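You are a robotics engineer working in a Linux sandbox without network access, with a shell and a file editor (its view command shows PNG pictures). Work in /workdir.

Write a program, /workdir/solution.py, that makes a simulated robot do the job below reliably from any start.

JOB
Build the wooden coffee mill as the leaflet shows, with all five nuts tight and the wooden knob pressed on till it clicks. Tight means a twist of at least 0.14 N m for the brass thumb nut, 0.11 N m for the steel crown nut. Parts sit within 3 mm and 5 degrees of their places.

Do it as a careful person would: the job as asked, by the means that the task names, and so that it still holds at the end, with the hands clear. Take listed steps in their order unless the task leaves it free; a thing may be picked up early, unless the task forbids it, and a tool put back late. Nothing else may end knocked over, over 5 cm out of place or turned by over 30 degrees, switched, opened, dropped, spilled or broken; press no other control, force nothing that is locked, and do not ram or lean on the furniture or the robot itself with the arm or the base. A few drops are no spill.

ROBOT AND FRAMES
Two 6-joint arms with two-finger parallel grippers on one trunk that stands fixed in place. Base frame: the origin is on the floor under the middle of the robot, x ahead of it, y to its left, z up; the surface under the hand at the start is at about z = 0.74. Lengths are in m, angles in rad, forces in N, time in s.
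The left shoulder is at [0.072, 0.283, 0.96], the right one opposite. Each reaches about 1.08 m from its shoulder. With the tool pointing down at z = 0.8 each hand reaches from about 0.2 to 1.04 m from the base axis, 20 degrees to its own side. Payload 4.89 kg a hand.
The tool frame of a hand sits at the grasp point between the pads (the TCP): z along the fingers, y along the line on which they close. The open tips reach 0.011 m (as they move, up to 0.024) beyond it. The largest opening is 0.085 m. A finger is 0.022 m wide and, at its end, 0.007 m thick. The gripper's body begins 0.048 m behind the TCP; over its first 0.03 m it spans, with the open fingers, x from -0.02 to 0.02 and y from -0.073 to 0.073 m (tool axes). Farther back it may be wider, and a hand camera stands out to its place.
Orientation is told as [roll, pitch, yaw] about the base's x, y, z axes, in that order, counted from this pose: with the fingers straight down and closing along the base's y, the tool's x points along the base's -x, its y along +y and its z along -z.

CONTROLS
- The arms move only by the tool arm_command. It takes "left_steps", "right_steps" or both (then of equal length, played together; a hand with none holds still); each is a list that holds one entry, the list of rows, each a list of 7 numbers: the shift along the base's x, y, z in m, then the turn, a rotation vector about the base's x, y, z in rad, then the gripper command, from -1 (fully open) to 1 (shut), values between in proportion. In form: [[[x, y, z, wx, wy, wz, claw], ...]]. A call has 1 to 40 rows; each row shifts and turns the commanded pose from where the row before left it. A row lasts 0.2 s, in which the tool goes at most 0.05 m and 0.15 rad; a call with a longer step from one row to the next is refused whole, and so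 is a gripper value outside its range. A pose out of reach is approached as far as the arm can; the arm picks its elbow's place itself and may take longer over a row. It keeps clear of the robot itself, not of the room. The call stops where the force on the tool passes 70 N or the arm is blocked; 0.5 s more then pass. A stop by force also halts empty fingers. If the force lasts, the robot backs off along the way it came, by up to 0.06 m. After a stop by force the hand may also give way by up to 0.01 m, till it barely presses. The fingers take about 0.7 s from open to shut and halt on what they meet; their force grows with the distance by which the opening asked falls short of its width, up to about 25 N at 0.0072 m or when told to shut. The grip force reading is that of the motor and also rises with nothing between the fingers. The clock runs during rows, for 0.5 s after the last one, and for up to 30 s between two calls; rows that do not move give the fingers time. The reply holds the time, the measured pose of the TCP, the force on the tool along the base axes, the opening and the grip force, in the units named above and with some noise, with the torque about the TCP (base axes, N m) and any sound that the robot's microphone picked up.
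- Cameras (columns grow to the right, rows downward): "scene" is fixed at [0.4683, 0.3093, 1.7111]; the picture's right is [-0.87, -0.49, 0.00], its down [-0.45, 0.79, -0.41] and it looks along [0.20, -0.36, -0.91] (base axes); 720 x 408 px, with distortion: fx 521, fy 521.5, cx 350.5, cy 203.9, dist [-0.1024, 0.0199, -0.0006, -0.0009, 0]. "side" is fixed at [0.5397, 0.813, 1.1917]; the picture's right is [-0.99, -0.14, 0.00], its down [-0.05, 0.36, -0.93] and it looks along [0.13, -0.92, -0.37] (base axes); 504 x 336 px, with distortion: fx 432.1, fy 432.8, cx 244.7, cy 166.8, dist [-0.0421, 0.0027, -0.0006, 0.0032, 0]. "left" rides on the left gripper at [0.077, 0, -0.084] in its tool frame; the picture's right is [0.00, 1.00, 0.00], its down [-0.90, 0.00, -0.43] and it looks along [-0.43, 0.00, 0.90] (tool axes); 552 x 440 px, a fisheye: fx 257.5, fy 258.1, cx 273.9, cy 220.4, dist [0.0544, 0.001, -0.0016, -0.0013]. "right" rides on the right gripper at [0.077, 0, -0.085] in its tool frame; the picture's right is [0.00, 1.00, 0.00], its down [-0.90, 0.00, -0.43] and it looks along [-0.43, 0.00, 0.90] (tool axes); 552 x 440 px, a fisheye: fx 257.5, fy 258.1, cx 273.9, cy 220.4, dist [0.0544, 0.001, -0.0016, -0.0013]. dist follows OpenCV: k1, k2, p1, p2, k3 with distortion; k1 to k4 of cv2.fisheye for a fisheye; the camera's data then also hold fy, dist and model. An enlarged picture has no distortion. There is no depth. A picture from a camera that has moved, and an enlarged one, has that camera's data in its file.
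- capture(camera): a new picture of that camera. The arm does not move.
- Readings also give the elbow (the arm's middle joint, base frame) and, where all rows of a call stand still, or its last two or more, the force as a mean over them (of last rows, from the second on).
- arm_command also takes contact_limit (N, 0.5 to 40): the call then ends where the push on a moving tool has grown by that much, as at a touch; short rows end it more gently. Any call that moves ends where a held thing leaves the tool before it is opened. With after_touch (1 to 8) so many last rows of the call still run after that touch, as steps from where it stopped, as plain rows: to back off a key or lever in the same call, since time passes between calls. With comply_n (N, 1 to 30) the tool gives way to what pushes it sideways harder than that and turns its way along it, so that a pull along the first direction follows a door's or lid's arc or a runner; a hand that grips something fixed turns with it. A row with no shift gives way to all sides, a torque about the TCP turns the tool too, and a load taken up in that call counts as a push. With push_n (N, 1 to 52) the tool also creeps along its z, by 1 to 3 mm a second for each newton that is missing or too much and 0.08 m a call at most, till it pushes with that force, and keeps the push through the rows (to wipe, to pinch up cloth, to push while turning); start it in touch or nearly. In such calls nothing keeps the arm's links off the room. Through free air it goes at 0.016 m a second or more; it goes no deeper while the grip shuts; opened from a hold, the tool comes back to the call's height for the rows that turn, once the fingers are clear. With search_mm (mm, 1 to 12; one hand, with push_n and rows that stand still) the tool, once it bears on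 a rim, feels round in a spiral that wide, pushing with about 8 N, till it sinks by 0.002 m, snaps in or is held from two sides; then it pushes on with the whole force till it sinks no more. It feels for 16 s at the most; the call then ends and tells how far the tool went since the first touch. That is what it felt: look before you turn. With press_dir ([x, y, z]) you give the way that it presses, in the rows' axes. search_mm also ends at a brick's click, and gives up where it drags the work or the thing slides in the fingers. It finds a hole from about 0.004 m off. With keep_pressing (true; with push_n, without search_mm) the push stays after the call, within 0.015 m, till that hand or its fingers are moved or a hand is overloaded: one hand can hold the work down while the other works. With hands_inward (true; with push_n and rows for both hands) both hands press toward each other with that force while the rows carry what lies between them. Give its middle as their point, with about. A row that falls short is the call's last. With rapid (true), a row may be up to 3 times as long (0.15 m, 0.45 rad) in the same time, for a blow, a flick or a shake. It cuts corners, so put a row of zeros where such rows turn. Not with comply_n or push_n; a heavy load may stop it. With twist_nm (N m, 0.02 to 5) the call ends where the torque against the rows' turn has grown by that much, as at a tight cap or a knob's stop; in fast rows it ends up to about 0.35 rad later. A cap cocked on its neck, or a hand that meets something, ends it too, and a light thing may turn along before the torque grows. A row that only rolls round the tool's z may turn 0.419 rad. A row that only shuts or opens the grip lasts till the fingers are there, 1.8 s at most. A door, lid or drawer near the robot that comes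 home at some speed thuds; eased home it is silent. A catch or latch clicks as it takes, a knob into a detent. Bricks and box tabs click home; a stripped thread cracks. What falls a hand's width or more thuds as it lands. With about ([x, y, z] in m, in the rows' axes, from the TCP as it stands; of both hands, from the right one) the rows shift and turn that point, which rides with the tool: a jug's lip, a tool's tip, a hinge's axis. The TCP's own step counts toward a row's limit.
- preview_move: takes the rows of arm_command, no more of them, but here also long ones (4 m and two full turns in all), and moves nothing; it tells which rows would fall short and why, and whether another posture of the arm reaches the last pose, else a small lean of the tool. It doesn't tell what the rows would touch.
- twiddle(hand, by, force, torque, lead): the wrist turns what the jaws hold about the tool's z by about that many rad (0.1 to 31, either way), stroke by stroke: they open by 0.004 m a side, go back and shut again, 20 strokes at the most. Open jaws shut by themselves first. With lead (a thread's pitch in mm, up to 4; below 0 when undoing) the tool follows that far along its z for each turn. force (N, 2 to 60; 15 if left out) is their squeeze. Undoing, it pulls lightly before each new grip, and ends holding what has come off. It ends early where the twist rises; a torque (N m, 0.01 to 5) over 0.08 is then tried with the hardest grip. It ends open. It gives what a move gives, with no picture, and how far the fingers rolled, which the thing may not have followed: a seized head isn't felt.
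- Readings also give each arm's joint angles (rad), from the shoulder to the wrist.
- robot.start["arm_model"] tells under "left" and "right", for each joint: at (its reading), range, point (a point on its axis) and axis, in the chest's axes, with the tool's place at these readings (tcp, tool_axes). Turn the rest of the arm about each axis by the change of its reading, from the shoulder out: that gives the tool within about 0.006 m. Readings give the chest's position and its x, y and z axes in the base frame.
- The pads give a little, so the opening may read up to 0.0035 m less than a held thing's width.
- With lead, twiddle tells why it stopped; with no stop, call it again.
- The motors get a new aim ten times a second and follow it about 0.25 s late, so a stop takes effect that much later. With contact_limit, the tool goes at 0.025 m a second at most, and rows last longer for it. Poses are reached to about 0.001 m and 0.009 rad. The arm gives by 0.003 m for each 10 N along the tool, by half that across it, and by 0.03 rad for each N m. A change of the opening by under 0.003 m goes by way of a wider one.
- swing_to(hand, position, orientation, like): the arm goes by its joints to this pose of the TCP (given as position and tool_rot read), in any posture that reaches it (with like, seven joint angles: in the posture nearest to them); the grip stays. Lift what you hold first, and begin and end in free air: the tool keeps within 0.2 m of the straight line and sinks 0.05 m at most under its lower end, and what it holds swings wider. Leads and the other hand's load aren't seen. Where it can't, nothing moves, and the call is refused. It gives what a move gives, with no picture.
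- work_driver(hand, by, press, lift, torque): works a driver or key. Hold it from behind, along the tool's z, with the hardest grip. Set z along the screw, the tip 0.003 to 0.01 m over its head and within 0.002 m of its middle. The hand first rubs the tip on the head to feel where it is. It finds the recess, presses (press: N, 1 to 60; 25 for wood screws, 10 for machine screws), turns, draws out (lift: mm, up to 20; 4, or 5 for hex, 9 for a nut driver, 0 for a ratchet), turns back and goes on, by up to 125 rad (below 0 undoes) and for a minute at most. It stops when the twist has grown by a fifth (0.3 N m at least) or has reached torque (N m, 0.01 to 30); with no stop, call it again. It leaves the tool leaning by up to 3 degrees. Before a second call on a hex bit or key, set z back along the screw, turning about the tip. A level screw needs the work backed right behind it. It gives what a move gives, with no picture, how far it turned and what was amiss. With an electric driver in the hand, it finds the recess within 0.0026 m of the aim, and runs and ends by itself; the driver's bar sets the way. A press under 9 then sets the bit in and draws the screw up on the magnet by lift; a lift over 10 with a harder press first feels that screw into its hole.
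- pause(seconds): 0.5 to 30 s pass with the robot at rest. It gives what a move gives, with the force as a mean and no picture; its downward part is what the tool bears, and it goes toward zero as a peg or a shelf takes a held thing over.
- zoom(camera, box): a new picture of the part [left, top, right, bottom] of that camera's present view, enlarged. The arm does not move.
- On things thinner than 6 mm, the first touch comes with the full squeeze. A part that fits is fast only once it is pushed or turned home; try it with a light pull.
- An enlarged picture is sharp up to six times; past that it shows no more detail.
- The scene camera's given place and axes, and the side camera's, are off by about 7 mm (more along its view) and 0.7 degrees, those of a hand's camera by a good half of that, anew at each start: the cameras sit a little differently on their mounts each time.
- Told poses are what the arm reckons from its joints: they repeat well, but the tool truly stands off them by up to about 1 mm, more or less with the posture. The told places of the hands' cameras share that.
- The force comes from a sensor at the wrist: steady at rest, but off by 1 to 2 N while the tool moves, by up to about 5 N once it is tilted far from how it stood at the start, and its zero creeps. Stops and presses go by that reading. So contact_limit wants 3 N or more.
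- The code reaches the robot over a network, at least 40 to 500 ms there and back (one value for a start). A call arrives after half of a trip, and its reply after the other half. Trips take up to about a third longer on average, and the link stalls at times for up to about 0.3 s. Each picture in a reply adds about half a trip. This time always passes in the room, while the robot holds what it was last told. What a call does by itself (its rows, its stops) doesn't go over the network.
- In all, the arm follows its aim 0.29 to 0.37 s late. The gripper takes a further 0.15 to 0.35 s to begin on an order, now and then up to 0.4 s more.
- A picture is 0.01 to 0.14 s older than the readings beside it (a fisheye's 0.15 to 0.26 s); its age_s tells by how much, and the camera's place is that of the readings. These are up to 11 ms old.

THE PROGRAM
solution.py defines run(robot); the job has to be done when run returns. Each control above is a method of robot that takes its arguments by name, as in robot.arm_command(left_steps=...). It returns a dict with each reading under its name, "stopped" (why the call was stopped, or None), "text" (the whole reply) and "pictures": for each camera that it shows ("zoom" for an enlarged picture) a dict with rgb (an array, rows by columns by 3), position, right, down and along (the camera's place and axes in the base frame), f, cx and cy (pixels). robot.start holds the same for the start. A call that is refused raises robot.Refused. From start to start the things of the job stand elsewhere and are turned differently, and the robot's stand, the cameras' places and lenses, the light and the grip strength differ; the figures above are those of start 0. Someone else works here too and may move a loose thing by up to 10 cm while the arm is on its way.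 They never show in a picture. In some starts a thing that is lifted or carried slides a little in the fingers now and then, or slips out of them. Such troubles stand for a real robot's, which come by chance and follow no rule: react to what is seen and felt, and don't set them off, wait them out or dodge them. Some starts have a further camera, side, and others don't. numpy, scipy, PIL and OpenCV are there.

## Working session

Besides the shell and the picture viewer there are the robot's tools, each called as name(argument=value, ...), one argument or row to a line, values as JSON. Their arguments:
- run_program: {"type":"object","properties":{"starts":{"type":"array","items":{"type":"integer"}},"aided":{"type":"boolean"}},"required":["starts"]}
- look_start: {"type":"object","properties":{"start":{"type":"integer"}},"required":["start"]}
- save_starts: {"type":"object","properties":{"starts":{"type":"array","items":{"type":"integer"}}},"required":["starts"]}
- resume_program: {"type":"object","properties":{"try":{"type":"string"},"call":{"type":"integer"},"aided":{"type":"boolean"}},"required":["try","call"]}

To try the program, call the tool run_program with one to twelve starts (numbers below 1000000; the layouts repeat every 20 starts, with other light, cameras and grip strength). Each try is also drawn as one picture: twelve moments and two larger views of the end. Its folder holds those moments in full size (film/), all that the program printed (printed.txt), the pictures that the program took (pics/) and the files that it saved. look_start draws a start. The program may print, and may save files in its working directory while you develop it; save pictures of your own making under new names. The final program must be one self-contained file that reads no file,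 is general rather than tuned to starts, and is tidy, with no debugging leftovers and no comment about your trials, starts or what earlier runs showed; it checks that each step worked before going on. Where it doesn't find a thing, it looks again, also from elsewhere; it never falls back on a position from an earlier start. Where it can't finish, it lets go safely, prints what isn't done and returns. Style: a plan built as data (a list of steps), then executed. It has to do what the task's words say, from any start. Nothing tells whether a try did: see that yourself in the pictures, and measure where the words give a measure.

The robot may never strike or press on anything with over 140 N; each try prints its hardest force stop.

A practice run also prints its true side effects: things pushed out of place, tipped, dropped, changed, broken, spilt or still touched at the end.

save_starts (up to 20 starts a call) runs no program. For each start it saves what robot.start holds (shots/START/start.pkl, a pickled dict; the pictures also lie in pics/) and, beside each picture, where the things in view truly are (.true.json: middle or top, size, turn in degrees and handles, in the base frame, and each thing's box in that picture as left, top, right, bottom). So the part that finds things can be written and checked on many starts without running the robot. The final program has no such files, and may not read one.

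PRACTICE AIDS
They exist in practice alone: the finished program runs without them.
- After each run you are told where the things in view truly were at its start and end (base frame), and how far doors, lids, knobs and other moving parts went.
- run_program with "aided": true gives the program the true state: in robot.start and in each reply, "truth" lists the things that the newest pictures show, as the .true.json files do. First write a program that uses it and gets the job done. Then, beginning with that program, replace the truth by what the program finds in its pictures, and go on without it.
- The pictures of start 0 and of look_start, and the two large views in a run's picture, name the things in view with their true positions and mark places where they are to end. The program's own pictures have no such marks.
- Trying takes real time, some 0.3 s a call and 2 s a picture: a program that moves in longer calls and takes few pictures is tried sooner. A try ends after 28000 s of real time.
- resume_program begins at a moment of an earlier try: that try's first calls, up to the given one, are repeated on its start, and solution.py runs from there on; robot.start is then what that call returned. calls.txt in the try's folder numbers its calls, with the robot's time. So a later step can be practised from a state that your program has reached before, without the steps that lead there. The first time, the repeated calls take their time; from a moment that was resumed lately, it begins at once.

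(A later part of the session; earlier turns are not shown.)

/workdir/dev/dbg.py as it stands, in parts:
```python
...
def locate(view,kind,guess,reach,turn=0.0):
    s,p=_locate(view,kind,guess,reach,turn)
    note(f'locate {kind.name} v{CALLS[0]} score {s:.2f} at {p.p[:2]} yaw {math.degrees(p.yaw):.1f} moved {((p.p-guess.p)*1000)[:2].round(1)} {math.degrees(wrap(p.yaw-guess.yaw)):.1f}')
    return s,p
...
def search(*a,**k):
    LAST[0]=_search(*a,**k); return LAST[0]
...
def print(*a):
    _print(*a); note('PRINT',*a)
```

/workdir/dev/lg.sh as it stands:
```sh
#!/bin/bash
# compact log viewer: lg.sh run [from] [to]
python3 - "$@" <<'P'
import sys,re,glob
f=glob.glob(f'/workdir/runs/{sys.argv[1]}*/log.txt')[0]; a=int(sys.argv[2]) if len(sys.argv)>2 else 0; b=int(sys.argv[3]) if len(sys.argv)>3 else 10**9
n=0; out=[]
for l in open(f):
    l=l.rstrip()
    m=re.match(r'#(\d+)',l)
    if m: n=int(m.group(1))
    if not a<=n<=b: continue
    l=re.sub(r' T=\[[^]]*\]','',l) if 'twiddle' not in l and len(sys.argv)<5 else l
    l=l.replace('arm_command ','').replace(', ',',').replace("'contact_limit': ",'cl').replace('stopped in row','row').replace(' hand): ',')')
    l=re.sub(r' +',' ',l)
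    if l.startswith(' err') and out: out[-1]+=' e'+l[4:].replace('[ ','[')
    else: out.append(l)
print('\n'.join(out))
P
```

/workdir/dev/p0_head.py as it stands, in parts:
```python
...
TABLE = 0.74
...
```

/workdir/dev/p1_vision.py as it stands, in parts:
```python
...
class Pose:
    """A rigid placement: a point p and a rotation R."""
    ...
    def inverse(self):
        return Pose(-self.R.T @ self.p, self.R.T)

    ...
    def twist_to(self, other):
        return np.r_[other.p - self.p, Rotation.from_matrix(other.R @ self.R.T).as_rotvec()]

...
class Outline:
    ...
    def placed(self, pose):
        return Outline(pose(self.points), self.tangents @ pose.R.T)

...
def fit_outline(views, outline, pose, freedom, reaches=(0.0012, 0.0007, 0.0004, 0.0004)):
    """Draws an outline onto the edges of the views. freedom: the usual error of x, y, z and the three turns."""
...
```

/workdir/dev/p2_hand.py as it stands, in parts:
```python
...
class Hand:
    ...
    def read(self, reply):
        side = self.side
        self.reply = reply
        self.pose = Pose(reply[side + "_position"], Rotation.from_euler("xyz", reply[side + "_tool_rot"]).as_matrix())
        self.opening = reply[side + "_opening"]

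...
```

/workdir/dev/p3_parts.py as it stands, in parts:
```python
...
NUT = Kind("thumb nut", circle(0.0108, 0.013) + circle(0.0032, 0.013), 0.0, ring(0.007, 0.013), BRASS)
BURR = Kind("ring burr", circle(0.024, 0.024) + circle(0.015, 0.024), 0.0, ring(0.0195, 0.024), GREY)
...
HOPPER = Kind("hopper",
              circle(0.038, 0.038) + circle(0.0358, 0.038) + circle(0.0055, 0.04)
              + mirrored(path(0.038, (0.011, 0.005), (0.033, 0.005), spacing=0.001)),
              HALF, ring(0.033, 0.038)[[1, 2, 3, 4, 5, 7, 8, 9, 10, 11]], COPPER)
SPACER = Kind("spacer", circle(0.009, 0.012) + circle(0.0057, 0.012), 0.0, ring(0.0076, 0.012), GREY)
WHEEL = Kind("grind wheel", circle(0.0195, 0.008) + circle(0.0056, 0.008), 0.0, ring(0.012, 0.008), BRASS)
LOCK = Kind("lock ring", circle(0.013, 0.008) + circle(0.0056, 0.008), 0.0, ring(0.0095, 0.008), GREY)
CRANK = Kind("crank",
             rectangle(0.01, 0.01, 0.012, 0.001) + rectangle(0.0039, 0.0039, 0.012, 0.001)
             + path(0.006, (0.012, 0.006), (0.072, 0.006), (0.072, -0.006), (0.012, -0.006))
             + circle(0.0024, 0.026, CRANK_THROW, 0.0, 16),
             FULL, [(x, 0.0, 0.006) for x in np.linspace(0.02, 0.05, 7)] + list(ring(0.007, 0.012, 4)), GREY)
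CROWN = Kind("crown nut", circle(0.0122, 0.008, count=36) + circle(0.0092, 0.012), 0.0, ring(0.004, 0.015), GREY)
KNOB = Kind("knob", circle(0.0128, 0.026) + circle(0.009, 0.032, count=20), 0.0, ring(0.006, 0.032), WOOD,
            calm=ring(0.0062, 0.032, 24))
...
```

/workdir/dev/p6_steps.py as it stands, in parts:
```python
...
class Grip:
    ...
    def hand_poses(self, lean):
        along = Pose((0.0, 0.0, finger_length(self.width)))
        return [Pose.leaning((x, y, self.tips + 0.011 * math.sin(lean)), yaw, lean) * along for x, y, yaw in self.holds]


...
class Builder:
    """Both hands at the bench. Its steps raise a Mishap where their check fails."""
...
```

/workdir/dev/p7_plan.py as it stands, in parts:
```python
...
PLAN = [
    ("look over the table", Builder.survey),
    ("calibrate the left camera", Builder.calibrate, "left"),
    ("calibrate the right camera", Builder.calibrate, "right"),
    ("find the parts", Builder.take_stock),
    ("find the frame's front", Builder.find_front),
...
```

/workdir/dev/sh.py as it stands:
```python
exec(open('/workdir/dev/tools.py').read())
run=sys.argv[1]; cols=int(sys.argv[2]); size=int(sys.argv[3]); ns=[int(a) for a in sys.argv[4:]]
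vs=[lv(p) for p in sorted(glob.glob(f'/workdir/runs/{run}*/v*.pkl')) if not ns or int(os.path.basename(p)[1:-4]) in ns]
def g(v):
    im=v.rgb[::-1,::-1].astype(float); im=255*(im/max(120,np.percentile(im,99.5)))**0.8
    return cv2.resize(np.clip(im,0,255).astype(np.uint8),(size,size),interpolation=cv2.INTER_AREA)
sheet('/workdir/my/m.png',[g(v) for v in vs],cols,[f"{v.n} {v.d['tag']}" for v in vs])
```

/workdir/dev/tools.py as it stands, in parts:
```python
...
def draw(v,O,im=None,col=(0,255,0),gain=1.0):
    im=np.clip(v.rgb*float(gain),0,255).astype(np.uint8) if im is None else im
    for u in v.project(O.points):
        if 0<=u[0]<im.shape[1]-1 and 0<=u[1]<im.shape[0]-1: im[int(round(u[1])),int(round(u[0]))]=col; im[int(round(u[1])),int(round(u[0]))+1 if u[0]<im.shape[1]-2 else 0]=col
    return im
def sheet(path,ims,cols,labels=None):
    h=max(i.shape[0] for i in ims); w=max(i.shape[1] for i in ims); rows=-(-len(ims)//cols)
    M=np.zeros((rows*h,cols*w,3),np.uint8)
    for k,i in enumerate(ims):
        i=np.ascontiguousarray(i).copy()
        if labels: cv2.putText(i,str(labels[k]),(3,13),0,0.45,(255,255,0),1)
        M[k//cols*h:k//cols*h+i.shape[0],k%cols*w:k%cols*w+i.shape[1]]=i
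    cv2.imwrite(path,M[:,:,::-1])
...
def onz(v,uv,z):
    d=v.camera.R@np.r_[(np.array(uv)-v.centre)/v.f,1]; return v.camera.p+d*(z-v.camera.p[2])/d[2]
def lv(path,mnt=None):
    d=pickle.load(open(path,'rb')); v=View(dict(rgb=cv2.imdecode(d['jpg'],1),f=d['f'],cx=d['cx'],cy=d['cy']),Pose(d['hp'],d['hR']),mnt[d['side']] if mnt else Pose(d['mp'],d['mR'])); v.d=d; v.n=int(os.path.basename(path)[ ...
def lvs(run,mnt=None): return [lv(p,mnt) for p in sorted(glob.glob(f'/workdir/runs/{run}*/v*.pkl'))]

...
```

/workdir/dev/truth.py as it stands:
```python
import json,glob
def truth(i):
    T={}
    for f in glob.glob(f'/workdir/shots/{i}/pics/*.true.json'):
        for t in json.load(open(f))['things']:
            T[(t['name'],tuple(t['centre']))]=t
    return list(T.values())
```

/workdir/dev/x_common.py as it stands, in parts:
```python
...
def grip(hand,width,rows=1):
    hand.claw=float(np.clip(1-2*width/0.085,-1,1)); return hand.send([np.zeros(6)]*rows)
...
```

```bash
cd /workdir; grep -v '^#\|  err' runs/023*/log.txt | sed -n '/===== 3/,$p' | grep -v 'cand ' | cut -c1-200; dev/lg.sh 023 205 262 | cut -c1-260
```

```text
   ===== 3 find the parts real 134 21:19:12
   decoy knob [ 0.545 -0.334  0.74 ]
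   decoy knob [ 0.612 -0.334  0.74 ]
   decoy crown nut [ 0.612 -0.403  0.74 ]
   decoy grind wheel [ 0.536 -0.417  0.74 ]
   ===== 4 find the frame's front real 177 21:19:55
   locate frame v70 score 0.39 at [0.5863 0.0561] yaw 82.8 moved [-1.2 -0.4] -0.5
   label -0.017
   label 0.459
   front [0.5863 0.0561 0.74  ] -97.15569676495905
   ===== 5 put the drawer in real 195 21:20:13
   choose drawer left lean 0.00 crowd 0.0 rolls -0.14 -2.87
   locate drawer v77 score 0.82 at [0.4491 0.2368] yaw 75.0 moved [-0.4  0.3] 0.0
   choose drawer left lean 0.00 crowd 0.0 rolls -0.14 -2.87
   locate posts v85 score 0.51 at [0.5867 0.0557] yaw 173.0 moved [ 0.4 -0.3] 0.1
   LOWER drawer True off [ 0.8 -0.4 -0.3]
   ===== 6 put the right wall in real 248 21:21:06
   choose wall panel left lean 0.00 crowd 0.6 rolls 1.69 0.34
   locate rack v96 score 0.78 at [0.6756 0.2362] yaw -87.7 moved [-0.4 -0.3] 0.1
   locate wall panel v98 score 0.55 at [0.6582 0.2354] yaw -87.7 moved [ 0.5 -0.1] 0.0
   choose wall panel left lean 0.00 crowd 0.6 rolls 1.70 0.34
   locate posts v105 score 0.49 at [0.5863 0.0558] yaw -7.1 moved [-0.4  0. ] -0.0
   LOWER wall panel True off [ 0.5 -0.1 -0.1]
   ===== 7 put the back wall in real 311 21:22:09
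   choose wall panel left lean 0.00 crowd 0.6 rolls 1.69 -1.32
   locate rack v117 score 0.79 at [0.6754 0.2357] yaw -87.4 moved [-0.2 -0.4] 0.2
   locate wall panel v119 score 0.53 at [0.6939 0.2363] yaw -87.4 moved [ 0.5 -0.2] 0.0
   choose wall panel left lean 0.00 crowd 1.0 rolls 1.69 -1.32
   locate posts v127 score 0.63 at [0.5863 0.056 ] yaw -97.1 moved [-0.   0.3] -0.1
   LOWER wall panel True off [ 0.3  0.5 -0.1]
   ===== 8 put the left wall in real 370 21:23:08
   choose wall panel left lean 0.00 crowd 0.0 rolls 1.69 0.20
   locate rack v139 score 0.77 at [0.6754 0.2359] yaw -87.5 moved [-0.   0.2] -0.1
   locate wall panel v141 score 0.54 at [0.7299 0.2381] yaw -87.5 moved [ 0.6 -0.2] 0.0
   choose wall panel left lean 0.00 crowd 0.0 rolls 1.69 0.20
   locate posts v148 score 0.51 at [0.586  0.0558] yaw -7.0 moved [-0.3 -0.2] 0.1
   LOWER wall panel True off [ 0.3 -0.2  0.4]
   ===== 9 put the front rail in real 420 21:23:57
   choose front rail left lean 0.00 crowd 0.0 rolls -1.43 -1.28
   locate rack v158 score 0.79 at [0.6761 0.2371] yaw -87.5 moved [0.7 1.1] 0.0
   locate front rail v160 score 0.46 at [0.6226 0.2333] yaw -87.5 moved [ 0.5 -1.4] 0.0
   choose front rail left lean 0.00 crowd 0.0 rolls -1.43 -1.28
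   locate posts v168 score 0.58 at [0.5864 0.0562] yaw -97.2 moved [0.4 0.3] -0.1
   LOWER front rail True off [-0.1 -0.3  0. ]
   ===== 10 put the top plate on real 460 21:24:38
   choose top plate left lean 0.00 crowd 0.0 rolls 0.24 0.21
   locate top plate v178 score 0.92 at [0.763  0.0325] yaw 87.5 moved [-0.  0.] 0.6
   choose top plate left lean 0.00 crowd 0.0 rolls 0.25 0.21
   locate posts v186 score 0.55 at [0.5859 0.0557] yaw -7.1 moved [-0.4 -0.5] 0.0
   LOWER top plate True off [0.3 0.3 0.1]
   ===== 11 put thumb nut 1 on its stud real 502 21:25:20
   choose thumb nut right lean 0.00 crowd 0.0 rolls -0.00 -0.05
   locate thumb nut v200 score 0.96 at [ 0.8002 -0.0833] yaw 0.0 moved [ 0.2 -1.3] 0.0
   choose thumb nut right lean 0.00 crowd 0.0 rolls -0.00 -0.05
   locate mill v208 score 0.59 at [0.5859 0.056 ] yaw -97.7 moved [-0.   0.3] -0.6
   locate stud v209 score 0.58 at [0.6259 0.0046] yaw 22.3 moved [0.6 0.4] 0.0
   LOWER thumb nut True off [-0.2 -0.5 -0.1]
   ===== 12 tighten thumb nut 1 real 541 21:25:58
   locate mill v219 score 0.58 at [0.5865 0.0555] yaw -97.8 moved [ 0.6 -0.5] -0.1
   locate nut on its stud v220 score 0.63 at [0.6263 0.004 ] yaw 22.2 moved [-0. -0.] 0.0
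   ===== 13 put thumb nut 3 on its stud real 764 21:29:42
   choose thumb nut left lean 0.00 crowd 0.0 rolls -0.16 -0.06
   locate thumb nut v256 score 0.94 at [0.7923 0.2146] yaw 0.0 moved [ 0.3 -0.4] 0.0
   choose thumb nut left lean 0.00 crowd 0.0 rolls -0.16 -0.06
   PRINT put thumb nut 3 on its stud: the fingers did not close on the thumb nut
   PRINT FAILED 13 put thumb nut 3 on its stud
   PRINT drawer:l-0.3 panel:l-0.1 panel:l-0.1 panel:l0.4 rail:l0.0 plate:l0.1 nut:r-0.1
   PRINT real 784 s, calls 261, sim 585.1 21:30:02
#206 s11 t=432.4 (2.0s) right p=[0.8002,-0.0836,0.7927] r=[0.001,-0.007,0.262] F=[0.1,0.5,-0.1] w=0.0203 g=38.7 e [-0.4 -0.2 -0.4 2.8 -6.5 -0.7]
#207 s11 t=435.4 (3.6s) right p=[0.6993,0.0348,0.8986] r=[0.002,-0.003,0.401] F=[0.5,-0.4,0.3] w=0.0203 g=38.7 e [-0.5 0.4 0. 3. -2. 1.6]
 locate mill v208 score 0.59 at [0.5859 0.056 ] yaw -97.7 moved [-0. 0.3] -0.6
 locate stud v209 score 0.58 at [0.6259 0.0046] yaw 22.3 moved [0.6 0.4] 0.0
#211 s11 t=437.8 (2.8s) right p=[0.6253,0.0047,0.8896] r=[0.002,-0.005,0.389] F=[0.1,-0.2,0.5] w=0.0203 g=39.2 e [-0.7 0. 0. 1.1 2.6 -0.4]
#212 s11 t=438.9 (1.1s) right p=[0.6255,0.0046,0.8799] r=[0.002,-0.005,0.389] F=[0.5,-0.2,0.9] w=0.0203 g=39.5 e [-0.5 -0.1 0.3 1.1 2.6 -0.4]
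#213 s11 t=440.4 (1.5s) right p=[0.6256,0.0045,0.8798] r=[-0.002,-0.014,0.389] F=[-0.3,0.2,0.3] w=0.0203 g=38.9 e [-0.7 -0.2 0.2 0.8 -7.2 -0.7]
#214 s11 t=442.6 (3.2s) right {cl4} p=[0.6257,0.0041,0.8685] r=[0.0,-0.012,0.39] F=[0.9,0.2,1.2] w=0.0203 g=38.7 STOP row 8 (right)touch e [0. 0. 0. 0. 0. 0.]
 LOWER thumb nut True off [-0.2 -0.5 -0.1]
#215 s11 t=443.9 (1.2s) right p=[0.6257,0.0041,0.8684] r=[0.0,-0.012,0.39] F=[0.49,0.11,0.88] w=0.0317 g=0.0 e [0. 0. -0.1 0. 0. 0. ]
#216 s11 t=445.5 (1.1s) right p=[0.6259,0.0042,0.8986] r=[0.0,-0.012,0.39] F=[0.2,0.2,0.2] w=0.0317 g=0.1 e [0.2 0.1 0.1 -0. 0. 0. ]
 ===== 12 tighten thumb nut 1 real 541 21:25:58
#217 s12 t=447.0 (0.9s) right p=[0.6259,0.0042,0.8985] r=[0.0,-0.012,0.39] F=[0.45,0.0,0.24] w=0.0344 g=0.0 e [0.2 0.1 -0. -0. 0. 0. ]
#218 s12 t=448.9 (1.3s) right p=[0.6982,0.0385,0.9016] r=[0.005,0.0,0.454] F=[0.1,-0.2,1.3] w=0.0344 g=0.0 e [0.1 -0.2 0. 4.5 2.2 -0.1]
 locate mill v219 score 0.58 at [0.5865 0.0555] yaw -97.8 moved [ 0.6 -0.5] -0.1
 locate nut on its stud v220 score 0.63 at [0.6263 0.004 ] yaw 22.2 moved [-0. -0.] 0.0
#221 s12 t=451.2 (1.6s) right p=[0.6261,0.0042,0.881] r=[0.005,0.0,0.454] F=[0.5,0.0,1.1] w=0.0344 g=0.0 e [-0.2 0.2 -0.2 4.5 2.2 1. ] e [-0.2 0.2 -0.2 4.5 2.2 1. ]
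#222 s12 t=452.9 (1.3s) right {cl4} p=[0.6263,0.0042,0.8622] r=[0.005,-0.002,0.454] F=[0.6,0.0,1.2] w=0.0344 g=0.0 e [0. 0.2 -0.3 5.4 0.4 1. ]
#223 s12 t=455.4 (2.3s) right p=[0.6266,0.0042,0.8625] r=[0.005,0.002,-2.93] F=[0.5,-0.3,0.9] w=0.0344 g=0.0 e [0.3 0.2 -0. -4.5 -3. 2.6]
#224 s12 t=456.9 (1.9s) right p=[0.6266,0.0043,0.8625] r=[0.004,0.002,-2.932] F=[0.19,0.09,0.83] w=0.0212 g=10.4 e [0.3 0.3 -0. -3.5 -2.8 0.6]
#225 s12 t=462.8 (15.3s) right {'twist_nm': 0.06} p=[0.6265,0.004,0.8619] r=[-0.002,0.002,-2.445] F=[-0.1,0.8,-0.8] w=0.0212 g=9.4 e [0.2 0. -0.6 2.8 -0.3 4.4]
#226 s12 t=464.9 (3.2s) right p=[0.6265,0.004,0.862] r=[-0.002,0.002,-2.445] F=[0.22,0.06,-0.02] w=0.0311 g=0.1 e [0.2 0. -0.5 2.8 -0.3 4.4]
#227 s12 t=468.8 (3.2s) right p=[0.6267,0.004,0.8622] r=[0.007,0.0,-2.937] F=[0.1,-0.2,0.9] w=0.0311 g=0.0 e [0.4 0. -0.3 -6.9 -1.4 -1.5]
#228 s12 t=470.3 (1.9s) right p=[0.6269,0.0037,0.8623] r=[0.0,0.002,-2.939] F=[0.25,-0.63,0.96] w=0.0212 g=9.8 e [0.6 -0.3 -0.2 0.4 -2. -3.5]
#229 s12 t=477.8 (17.6s) right {'twist_nm': 0.06} p=[0.6261,0.004,0.862] r=[0.0,0.002,-2.452] F=[1.1,-0.5,-0.4] w=0.0203 g=4.3 e [-0.2 0. -0.5 1.3 -1.5 0.3]
#230 s12 t=480.6 (3.8s) right p=[0.6263,0.0042,0.8624] r=[0.0,0.002,-2.452] F=[0.54,-0.28,0.02] w=0.0308 g=0.1 e [0. 0.2 -0.1 1.3 -1.5 0.3]
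#231 s12 t=484.5 (4.4s) right p=[0.6265,0.0043,0.8624] r=[0.002,0.003,-2.93] F=[0.7,0.4,0.8] w=0.0308 g=0.1 e [0.2 0.3 -0.1 -1.3 -3.4 0.3]
#232 s12 t=485.9 (2.5s) right p=[0.6266,0.0037,0.8626] r=[0.003,0.003,-2.93] F=[0.55,-0.35,0.88] w=0.0216 g=10.8 e [0.3 -0.3 0.1 -2.3 -3.6 0.3]
#233 s12 t=490.7 (12.7s) right {'twist_nm': 0.06} p=[0.6266,0.0041,0.8616] r=[0.0,0.0,-2.444] F=[0.0,0.6,-1.2] w=0.0216 g=10.8 e [0.3 0.1 -0.9 0. 0. 3.2]
#234 s12 t=492.8 (2.1s) right p=[0.6266,0.0041,0.863] r=[0.0,0.0,-2.444] F=[0.1,0.07,-0.55] w=0.0308 g=0.0 e [0.3 0.1 0.5 0. 0. 3.2]
#235 s12 t=496.7 (2.7s) right p=[0.6265,0.0041,0.8621] r=[0.0,0.0,-2.936] F=[-0.3,0.0,0.8] w=0.0308 g=0.0 e [0.2 0.1 -0.4 0. 0. -2.7]
#236 s12 t=498.0 (2.9s) right p=[0.6267,0.0039,0.8621] r=[0.002,0.002,-2.936] F=[0.52,-0.81,0.8] w=0.0216 g=7.6 e [0.4 -0.1 -0.4 -1.5 -2.4 -2.7]
#237 s12 t=504.3 (23.7s) right {'twist_nm': 0.06} p=[0.6266,0.0041,0.8613] r=[0.002,0.003,-2.447] F=[0.0,0.7,-1.0] w=0.0216 g=7.1 e [0.3 0.1 -1.2 0.4 -3.6 3.2]
#238 s12 t=506.5 (4.0s) right p=[0.6268,0.0041,0.8623] r=[0.002,0.003,-2.447] F=[0.09,0.27,-0.8] w=0.0308 g=0.1 e [0.5 0.1 -0.2 0.4 -3.6 3.2]
#239 s12 t=510.4 (3.2s) right p=[0.6267,0.0042,0.8622] r=[0.004,0.0,-2.93] F=[0.1,0.0,0.5] w=0.0308 g=0.0 e [0.4 0.2 -0.3 -3.9 -0.8 3. ]
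#240 s12 t=511.6 (2.8s) right p=[0.6268,0.0039,0.8622] r=[0.004,0.0,-2.93] F=[0.59,-0.43,0.53] w=0.0209 g=6.2 e [0.5 -0.1 -0.3 -3.9 -0.8 3. ]
#241 s12 t=520.0 (29.3s) right {'twist_nm': 0.06} p=[0.6268,0.0039,0.8621] r=[0.0,0.002,-2.447] F=[0.4,-0.2,-0.6] w=0.0203 g=4.7 e [0.5 -0.1 -0.4 1.3 -1.5 2.9]
#242 s12 t=522.1 (2.8s) right p=[0.6268,0.0039,0.8621] r=[0.0,0.002,-2.447] F=[0.38,0.01,0.2] w=0.0311 g=0.0 e [0.5 -0.1 -0.4 1.3 -1.5 2.9]
#243 s12 t=526.0 (3.9s) right p=[0.6264,0.0041,0.8624] r=[0.002,0.002,-2.932] F=[0.7,0.6,0.7] w=0.0311 g=0.0 e [0.1 0.1 -0.1 -1.5 -2.4 1.6]
#244 s12 t=527.3 (2.7s) right p=[0.6265,0.0038,0.8625] r=[0.003,0.002,-2.932] F=[0.59,-0.3,0.57] w=0.022 g=11.2 e [0.2 -0.2 -0. -2.5 -2.6 1.6]
#245 s12 t=534.8 (22.4s) right {'twist_nm': 0.06} p=[0.6264,0.0039,0.8617] r=[0.003,0.002,-2.447] F=[-0.2,0.7,-1.0] w=0.022 g=10.6 e [0.1 -0.1 -0.8 -1. -3.5 3.4]
#246 s12 t=536.8 (2.8s) right p=[0.6265,0.0041,0.8629] r=[0.003,0.002,-2.447] F=[0.11,0.07,-0.16] w=0.0311 g=0.1 e [0.2 0.1 0.4 -1. -3.5 3.4]
#247 s12 t=540.6 (3.5s) right p=[0.6266,0.0044,0.8625] r=[0.0,-0.001,-2.929] F=[0.1,0.1,0.9] w=0.0311 g=0.1 e [0.3 0.4 -0. -0.2 1. 3.7]
#248 s12 t=542.3 (2.8s) right p=[0.6268,0.0041,0.8626] r=[0.002,-0.001,-2.929] F=[0.28,-0.32,0.58] w=0.0216 g=6.6 e [0.5 0.1 0.1 -2.2 0.6 3.7]
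#249 s12 t=544.9 (8.7s) right {'twist_nm': 0.06} p=[0.6267,0.0037,0.8621] r=[0.002,-0.002,0.065] F=[0.4,-0.9,0.8] w=0.0212 g=10.0 STOP row 11 (right)the torque grew by the amount asked; the commanded pose is now the measured one e [0. 0. 0. 0. 0. 0.]
#250 s12 t=546.2 (1.9s) right p=[0.6267,0.0037,0.8622] r=[0.002,-0.002,0.066] F=[0.33,-0.07,0.79] w=0.0308 g=0.1 e [0. 0. 0.1 0. -0. 1. ]
#251 s12 t=561.7 (23.7s) twiddle right {'by': 6,'force': 15,'torque': 0.2,'lead': 1.0} p=[0.6268,0.0037,0.8623] r=[0.0,-0.002,0.121] F=[0.63,0.19,0.95] T=[-0.09,0.1,0.03] w=0.0324 g=0.0 STOP the twist at the wrist rose to the torque asked for fingers rolled: 0
#252 s12 t=563.4 (1.6s) right p=[0.6268,0.004,0.8926] r=[0.0,-0.002,0.121] F=[0.3,0.0,0.6] w=0.0324 g=0.0 e [0. 0.3 0.3 0. -0. -0. ]
 ===== 13 put thumb nut 3 on its stud real 764 21:29:42
 choose thumb nut left lean 0.00 crowd 0.0 rolls -0.16 -0.06
#253 s13 t=568.4 (4.3s) right p=[0.45,-0.4589,1.0793] r=[0.0,0.0,-0.002] F=[1.0,0.3,0.7] w=0.0324 g=0.1 e [0. 1.1 -0.7 -0. -0. -2. ]
#254 s13 t=569.7 (1.0s) left p=[0.4496,0.4594,1.0799] r=[0.003,-0.004,-0.002] F=[-0.19,0.91,0.18] w=0.034 g=0.0 e [-0.4 -0.6 -0.1 3. -4. -2. ]
#255 s13 t=574.6 (4.0s) left p=[0.814,0.1342,0.8335] r=[0.0,-0.003,-1.311] F=[-0.2,0.8,0.7] w=0.034 g=0.0 e [-0.3 -0.5 -0.2 -2.9 -0.8 -2. ]
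 locate thumb nut v256 score 0.94 at [0.7923 0.2146] yaw 0.0 moved [ 0.3 -0.4] 0.0
 choose thumb nut left lean 0.00 crowd 0.0 rolls -0.16 -0.06
#257 s13 t=578.0 (2.6s) left p=[0.7913,0.214,0.8082] r=[0.007,-0.005,-0.265] F=[-0.1,0.8,1.5] w=0.034 g=0.1 e [-1. -0.6 0. 5.5 -6.7 -3.2] e [-1. -0.6 0. 5.5 -6.7 -3.2]
#258 s13 t=579.4 (1.3s) left p=[0.792,0.2141,0.8081] r=[0.007,-0.005,-0.265] F=[-0.6,1.4,0.6] w=0.034 g=0.1 e [-0.7 -0.8 -0.1 5.5 -6.6 -4.8]
#259 s13 t=582.1 (2.4s) left {cl4} p=[0.7918,0.2138,0.7677] r=[0.007,-0.005,-0.265] F=[-0.8,1.0,0.9] w=0.034 g=0.1 e [-0.9 -1.1 -0.4 5.5 -6.6 -4.8]
#260 s13 t=583.6 (1.4s) left p=[0.7918,0.2138,0.7677] r=[0.007,-0.005,-0.265] F=[-0.33,0.83,1.11] w=0.0 g=30.9 e [-0.9 -1.1 -0.4 5.5 -6.6 -4.8]
#261 s13 t=585.1 (1.3s) left p=[0.7918,0.2138,0.7678] r=[0.007,-0.005,-0.265] F=[-0.46,1.01,1.12] w=0.034 g=0.1 e [-0.9 -1.1 -0.3 5.5 -6.6 -4.8]
 PRINT put thumb nut 3 on its stud: the fingers did not close on the thumb nut
 PRINT FAILED 13 put thumb nut 3 on its stud
 PRINT drawer:l-0.3 panel:l-0.1 panel:l-0.1 panel:l0.4 rail:l0.0 plate:l0.1 nut:r-0.1
 PRINT real 784 s,calls 261,sim 585.1 21:30:02
```

```bash
cd /workdir; ls runs/023*/v*.pkl | sed 's/.*v0*//;s/.pkl//' | tr '\n' ' '; python3 dev/sh.py 023 6 220 61 63 65 67 82 85 86 102 105 106 124 127 128 165 168 169 183 186 187 205 208 209 210 219 220
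```

```text
3 5 7 10 12 14 16 18 20 23 25 27 29 31 33 35 37 39 42 44 46 48 50 52 54 56 58 60 62 65 67 70 72 74 77 82 85 86 96 98 102 105 106 117 119 124 127 128 139 141 145 148 149 158 160 165 168 169 178 183 186 187 200 205 208 209 210 219 220 256 
```

View /workdir/my/m.png

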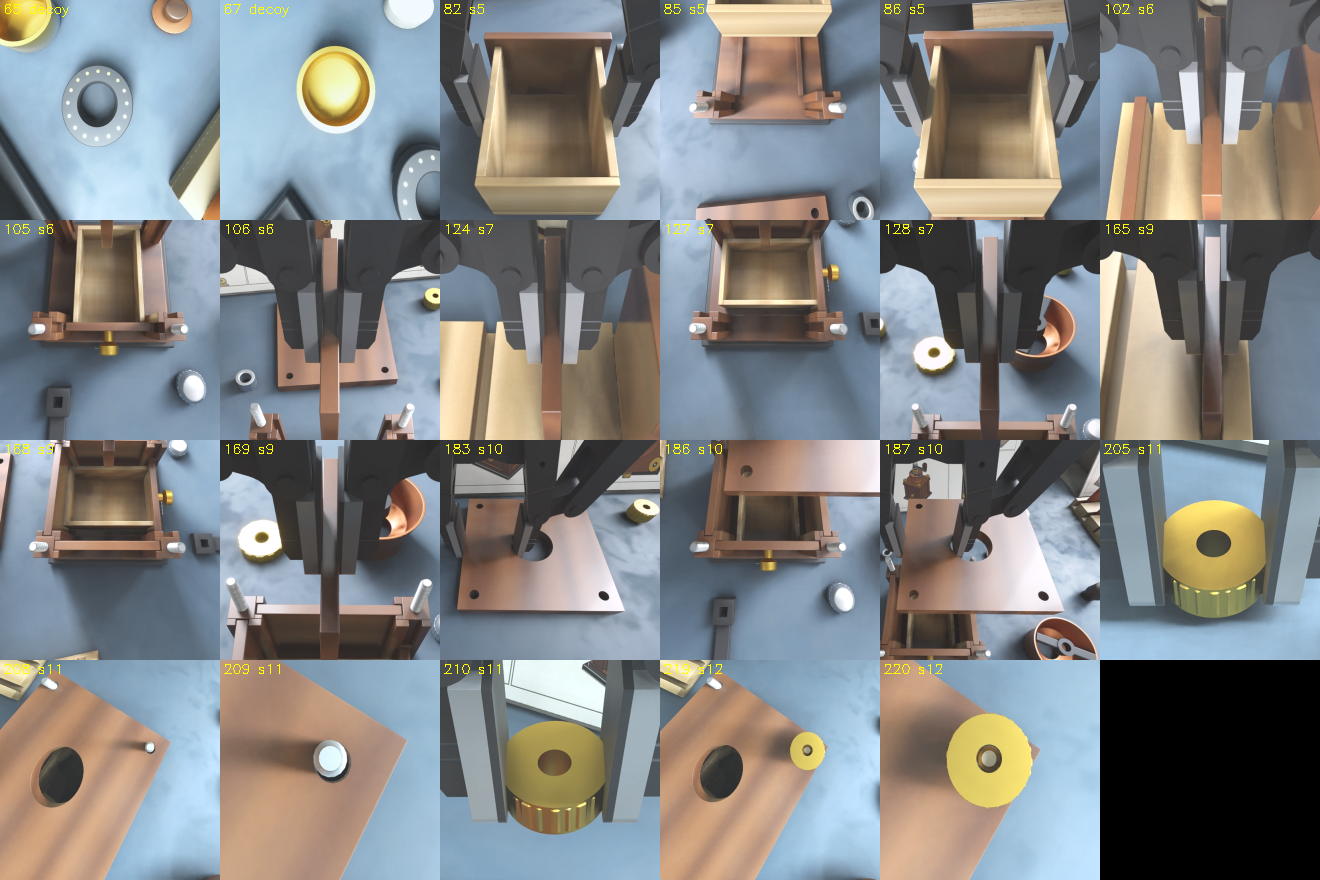

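```bash
cd /workdir; python3 - <<'E'
exec(open('/workdir/dev/tools.py').read())
ims=[];lb=[]
for run,ns in (('014',(216,219,226,228)),('016',(242,245,248,269,272,275,277)),('017',(301,304,306,324,327,329,351,354,356,373,376,378,397,400,402)),('019',(476,479,481))):
    for v in lvs(run):
        if v.n in ns:
            ims.append(cv2.resize(np.clip(v.rgb[::-1,::-1]*1.3,0,255).astype(np.uint8),(200,200),interpolation=cv2.INTER_AREA)); lb.append(f"{v.n} {v.d['tag']}")
sheet('my/m.png',ims,7,lb)
E
```

```text
(no output)
```

View /workdir/my/m.png

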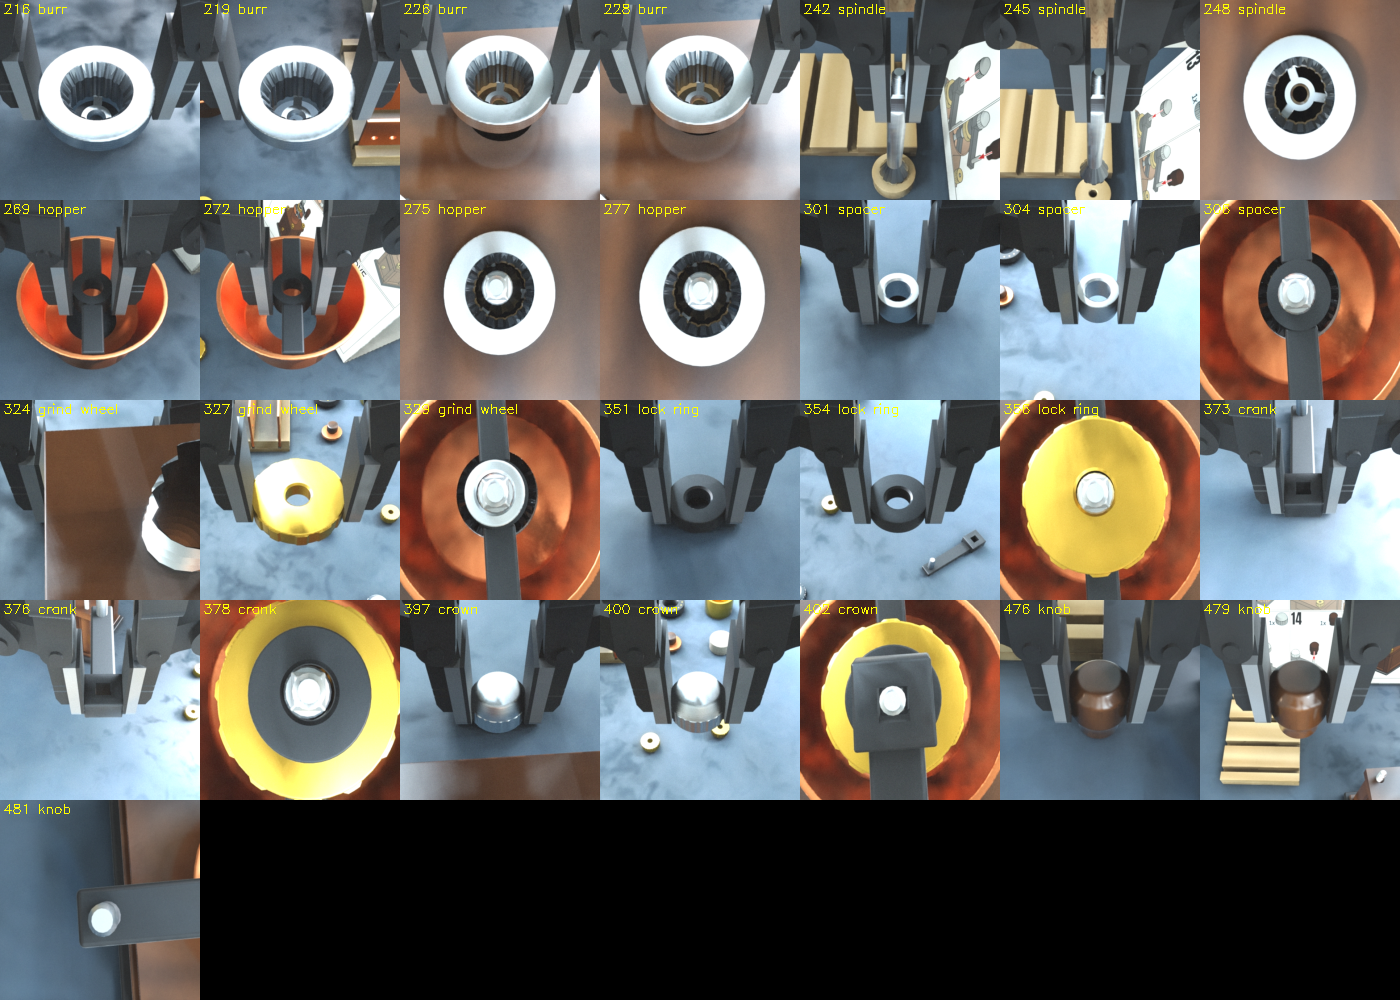

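```bash
cd /workdir; cat > my/d.py <<'E'
exec(open('/workdir/dev/tools.py').read())
F={s[2].kind.name:s[2] for s in PLAN if s[1] is Builder.mount}
sets=[('023',(82,86),'drawer',None),('023',(102,106,124,128,145,149),'wall panel',0),('023',(165,169),'front rail',0),('023',(183,187),'top plate',None),('023',(205,210),'thumb nut',0),
('014',(216,219,226),'ring burr',0),('016',(242,245),'spindle',0),('016',(269,272),'hopper',0),('017',(301,304),'spacer',0),('017',(324,327),'grind wheel',0),('017',(351,354),'lock ring',0),('017',(373,376),'crank',0),('017',(397,400),'crown nut',0),('019',(476,479),'knob',0)]
def inhand(view,kind):
    step=float(np.clip(kind.radius/30,0.0003,0.0007))
    res=[search([view],kind,(-0.009,0.009,-0.009,0.009),z,step,[0.0])[0] for z in np.arange(-0.009,0.0031,0.0015)]
    score,pose=max(res,key=lambda r:r[0])
    p2,sup=fit_outline([view],kind.fine,pose,(0.003,0.003,0.003,0.03,0.03,0.02 if kind.period else 0))
    return score,pose,p2,sup
ims=[];lb=[]
for run,ns,name,hi in sets:
    f=F[name]; K=f.kind
    for n in ns:
        v=lv(glob.glob(f'runs/{run}*/v{n:04d}.pkl')[0]); m=Pose(v.d['mp'],v.d['mR']); best=None
        for h in f.grip.hand_poses(0.0):
            v.camera=h*m; r=inhand(v,K)
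            if best is None or r[0]>best[0][0]: best=r,h
        (s,p1,p2,sup),h=best; v.camera=h*m
        t=(h.inverse()).twist_to(h.inverse()*p2); t1=(h.inverse()).twist_to(h.inverse()*p1)
        print(name,n,f'{s:.2f} {sup:.2f}',(t1[:3]*1000).round(1),(t[:3]*1000).round(1),np.degrees(t[3:]).round(1))
        im=draw(v,K.fine.placed(p2),gain=1.2); ims.append(cv2.resize(im[::-1,::-1],(276,276),interpolation=cv2.INTER_AREA)); lb.append(f'{n} {name}')
sheet('my/m.png',ims[1::2],5,lb[1::2])
E
python3 my/d.py
```

```text
drawer 82 0.71 0.76 [-0.8  0.1  0. ] [ 0.2 -0.6 -0.7] [-0.4 -0.7 -0.2]
drawer 86 0.66 0.61 [-1.5 -0.6  0. ] [-0.8 -0.5 -0.1] [ 0.  -0.1  0. ]
wall panel 102 0.47 0.73 [ 2.2  0.1 -4.5] [ 1.4 -0.1 -2.3] [ 0.1 -0.6 -0. ]
wall panel 106 0.44 0.66 [ 0.8  0.1 -3. ] [ 1.7  0.  -2.3] [ 0.1 -1.  -0.1]
wall panel 124 0.49 0.75 [ 1.5  0.1 -1.5] [ 0.2 -0.1 -0.6] [ 0.1  0.1 -0.1]
wall panel 128 0.48 0.59 [-6.2  0.1 -9. ] [ -5.7  -0.1 -11.1] [0.1 0.8 0.1]
wall panel 145 0.49 0.72 [ 2.9  0.1 -3. ] [ 2.  -0.1 -2. ] [ 0.1 -0.4 -0.1]
wall panel 149 0.44 0.64 [-5.5  0.1  3. ] [-3.2 -0.   1.9] [ 0.  -1.1  0.1]
front rail 165 0.43 0.67 [ 0.8  0.1 -1.5] [ 0.9 -0.  -1.3] [0.  0.1 0.2]
front rail 169 0.51 0.71 [ 0.8  0.1 -1.5] [ 0.9 -0.  -1.4] [0.1 0.1 0.2]
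top plate 183 0.67 0.75 [ 0.1 -0.6 -1.5] [-0.3 -0.6 -0.7] [ 0.1 -0.3 -0.6]
top plate 187 0.52 0.76 [ 0.1 -0.6 -1.5] [-0.2 -0.6 -0.8] [ 0.1 -0.3 -0.6]
thumb nut 205 0.78 0.88 [ 1.1 -0.4 -1.5] [-0.6 -0.5  0.6] [-0.3 -0.6  0. ]
thumb nut 210 0.64 0.89 [ 1.1 -0.4 -1.5] [-0.5 -0.5  0.5] [-0.3 -0.7  0. ]
ring burr 216 0.81 0.83 [0.1 0.8 1.5] [0.4 0.2 1.4] [-0.1 -0.4 -0. ]
ring burr 219 0.78 0.85 [0.1 0.8 1.5] [0.4 0.2 1.4] [ 0.1 -0.4 -0. ]
ring burr 226 0.62 0.81 [-0.6  0.1  3. ] [-0.4  0.2  2.1] [-0.2 -0.5  0. ]
spindle 242 0.14 0.18 [-4.8 -8.7  1.5] [-5.  -8.4  1.5] [-0.1  0.1 -0. ]
spindle 245 0.18 0.31 [6.9 0.3 3. ] [6.2 1.  4.2] [ 0.6  0.  -0. ]
hopper 269 0.62 0.84 [0.1 0.1 0. ] [ 1.6  0.  -1.5] [-0.3  0.1  0.1]
hopper 272 0.51 0.79 [ 1.5  0.1 -1.5] [ 1.3 -0.1 -1.4] [-0.3  0.3  0.1]
spacer 301 0.70 0.80 [ 4.5  0.  -4.5] [ 3.9  0.1 -3.1] [-0.1 -1.1 -0. ]
spacer 304 0.64 0.74 [ 4.5  0.  -4.5] [ 4.1  0.1 -3.4] [-0.  -0.9 -0. ]
grind wheel 324 0.20 0.27 [-9.  6. -9.] [-9.1  5.8 -9.4] [-0.2  0.   0. ]
grind wheel 327 0.62 0.68 [ 0.8  0.1 -1.5] [ 0.5  0.2 -0.1] [ 0.3 -0.7 -0. ]
lock ring 351 0.69 0.70 [ 4.4  0.5 -6. ] [ 3.1  0.3 -4.6] [ 0.2 -0.8 -0. ]
lock ring 354 0.69 0.63 [ 4.   0.5 -6. ] [ 3.1  0.2 -4.5] [ 0.1 -0.6  0. ]
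crank 373 0.66 0.83 [-1.3  0.1  0. ] [ 1.4  0.2 -2.8] [ 0.3 -0.3  0.4]
crank 376 0.67 0.84 [ 1.5  0.1 -3. ] [ 2.4  0.2 -3.9] [-0.   1.1  0.3]
crown nut 397 0.66 0.56 [ 8.5 -0.1 -7.5] [ 8.2 -0.1 -7.7] [0.2 0.  0. ]
crown nut 400 0.58 0.69 [ 6.9 -0.1 -6. ] [ 6.   0.  -5.3] [ 0.2 -0.3  0. ]
knob 476 0.38 0.64 [-0.  -0.5  0. ] [ 0.8 -0.4 -0.3] [ 0.1  0.2 -0. ]
knob 479 0.40 0.64 [-0. -0.  0.] [ 0.7 -0.2  0. ] [ 0.3 -0.2 -0. ]
```

View /workdir/my/m.png

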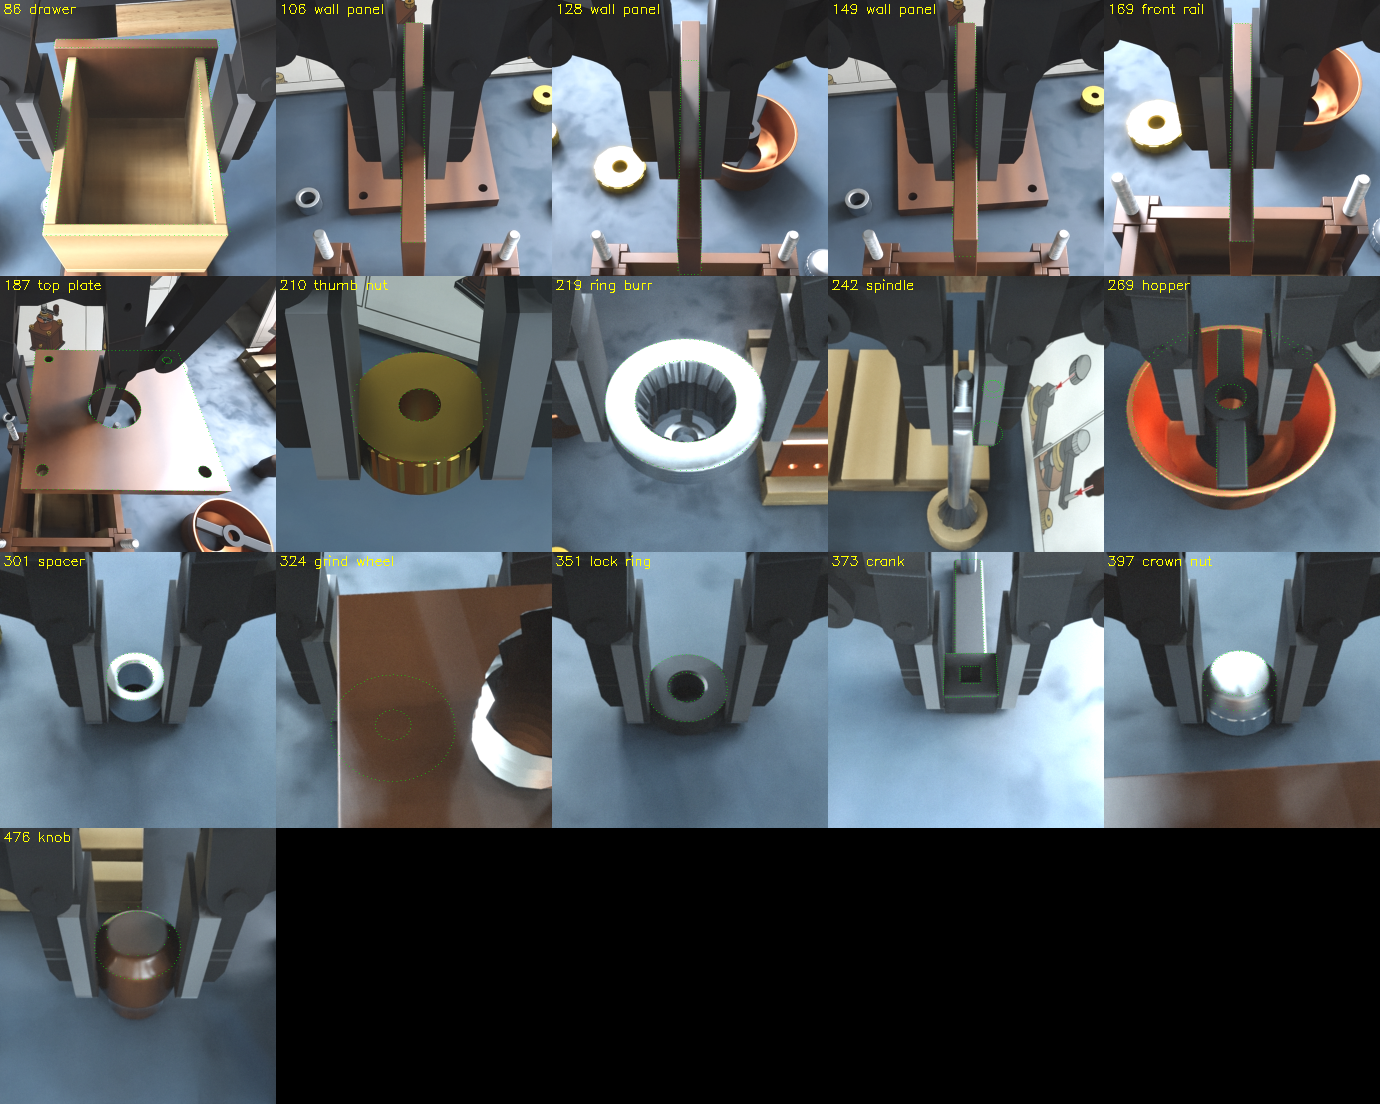

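```bash
cd /workdir; cat > my/conf.py <<'E'
exec(open('/workdir/dev/tools.py').read())
Ks=[BURR,HOPPER,SPACER,WHEEL,LOCK,CRANK,CROWN,KNOB,NUT]
print(' '*22,' '.join(f'{k.name[-6:]:>6}' for k in Ks))
S=[('014',211),('016',264),('017',296),('017',319),('017',346),('017',368),('017',392),('019',471),('023',200),('023',60),('023',62),('023',65),('023',67)]
for run,n in S:
    v=lv(glob.glob(f'runs/{run}*/v{n:04d}.pkl')[0]); c=onz(v,(276,276),TABLE+0.015); g=Pose((c[0],c[1],TABLE))
    print(f"{run} {n:3d} {v.d['tag']:14}",' '.join(f'{locate(v,k,g,0.04 if k is CRANK else 0.018,k.period/2)[0]:6.2f}' for k in Ks),round(v.camera.p[2]-TABLE,2))
E
python3 my/conf.py
```

```text
                       g burr hopper spacer  wheel k ring  crank wn nut   knob mb nut
014 211 burr             0.92   0.13   0.48   0.15   0.38   0.40   0.39   0.06   0.35 0.23
016 264 hopper           0.15   0.87   0.29   0.27   0.37   0.44   0.28  -0.03   0.31 0.24
017 296 spacer           0.25   0.07   0.86   0.20   0.46   0.36   0.67  -0.00   0.28 0.23
017 319 grind wheel      0.34   0.17   0.12   0.86   0.11   0.27   0.20   0.14   0.24 0.23
017 346 lock ring        0.31   0.08   0.54   0.29   0.85   0.31   0.50   0.08   0.21 0.23
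017 368 crank            0.27   0.08   0.46   0.14   0.52   0.79   0.50   0.03   0.22 0.23
017 392 crown            0.29   0.10   0.62   0.20   0.53   0.34   0.73   0.31   0.25 0.23
019 471 knob             0.29   0.14   0.39   0.30   0.46   0.38   0.52   0.72   0.49 0.27
023 200 s11              0.25   0.10   0.22   0.30   0.31   0.36   0.30   0.31   0.95 0.14
023  60 decoy            0.50   0.15   0.25   0.28   0.32   0.34   0.31   0.44   0.02 0.15
023  62 decoy            0.36   0.25   0.25   0.44   0.36   0.37   0.49   0.26   0.37 0.16
023  65 decoy            0.51   0.20   0.36   0.23   0.49   0.39   0.40  -0.02   0.12 0.16
023  67 decoy            0.43   0.19   0.20   0.43   0.16   0.32   0.18   0.23   0.19 0.15
```

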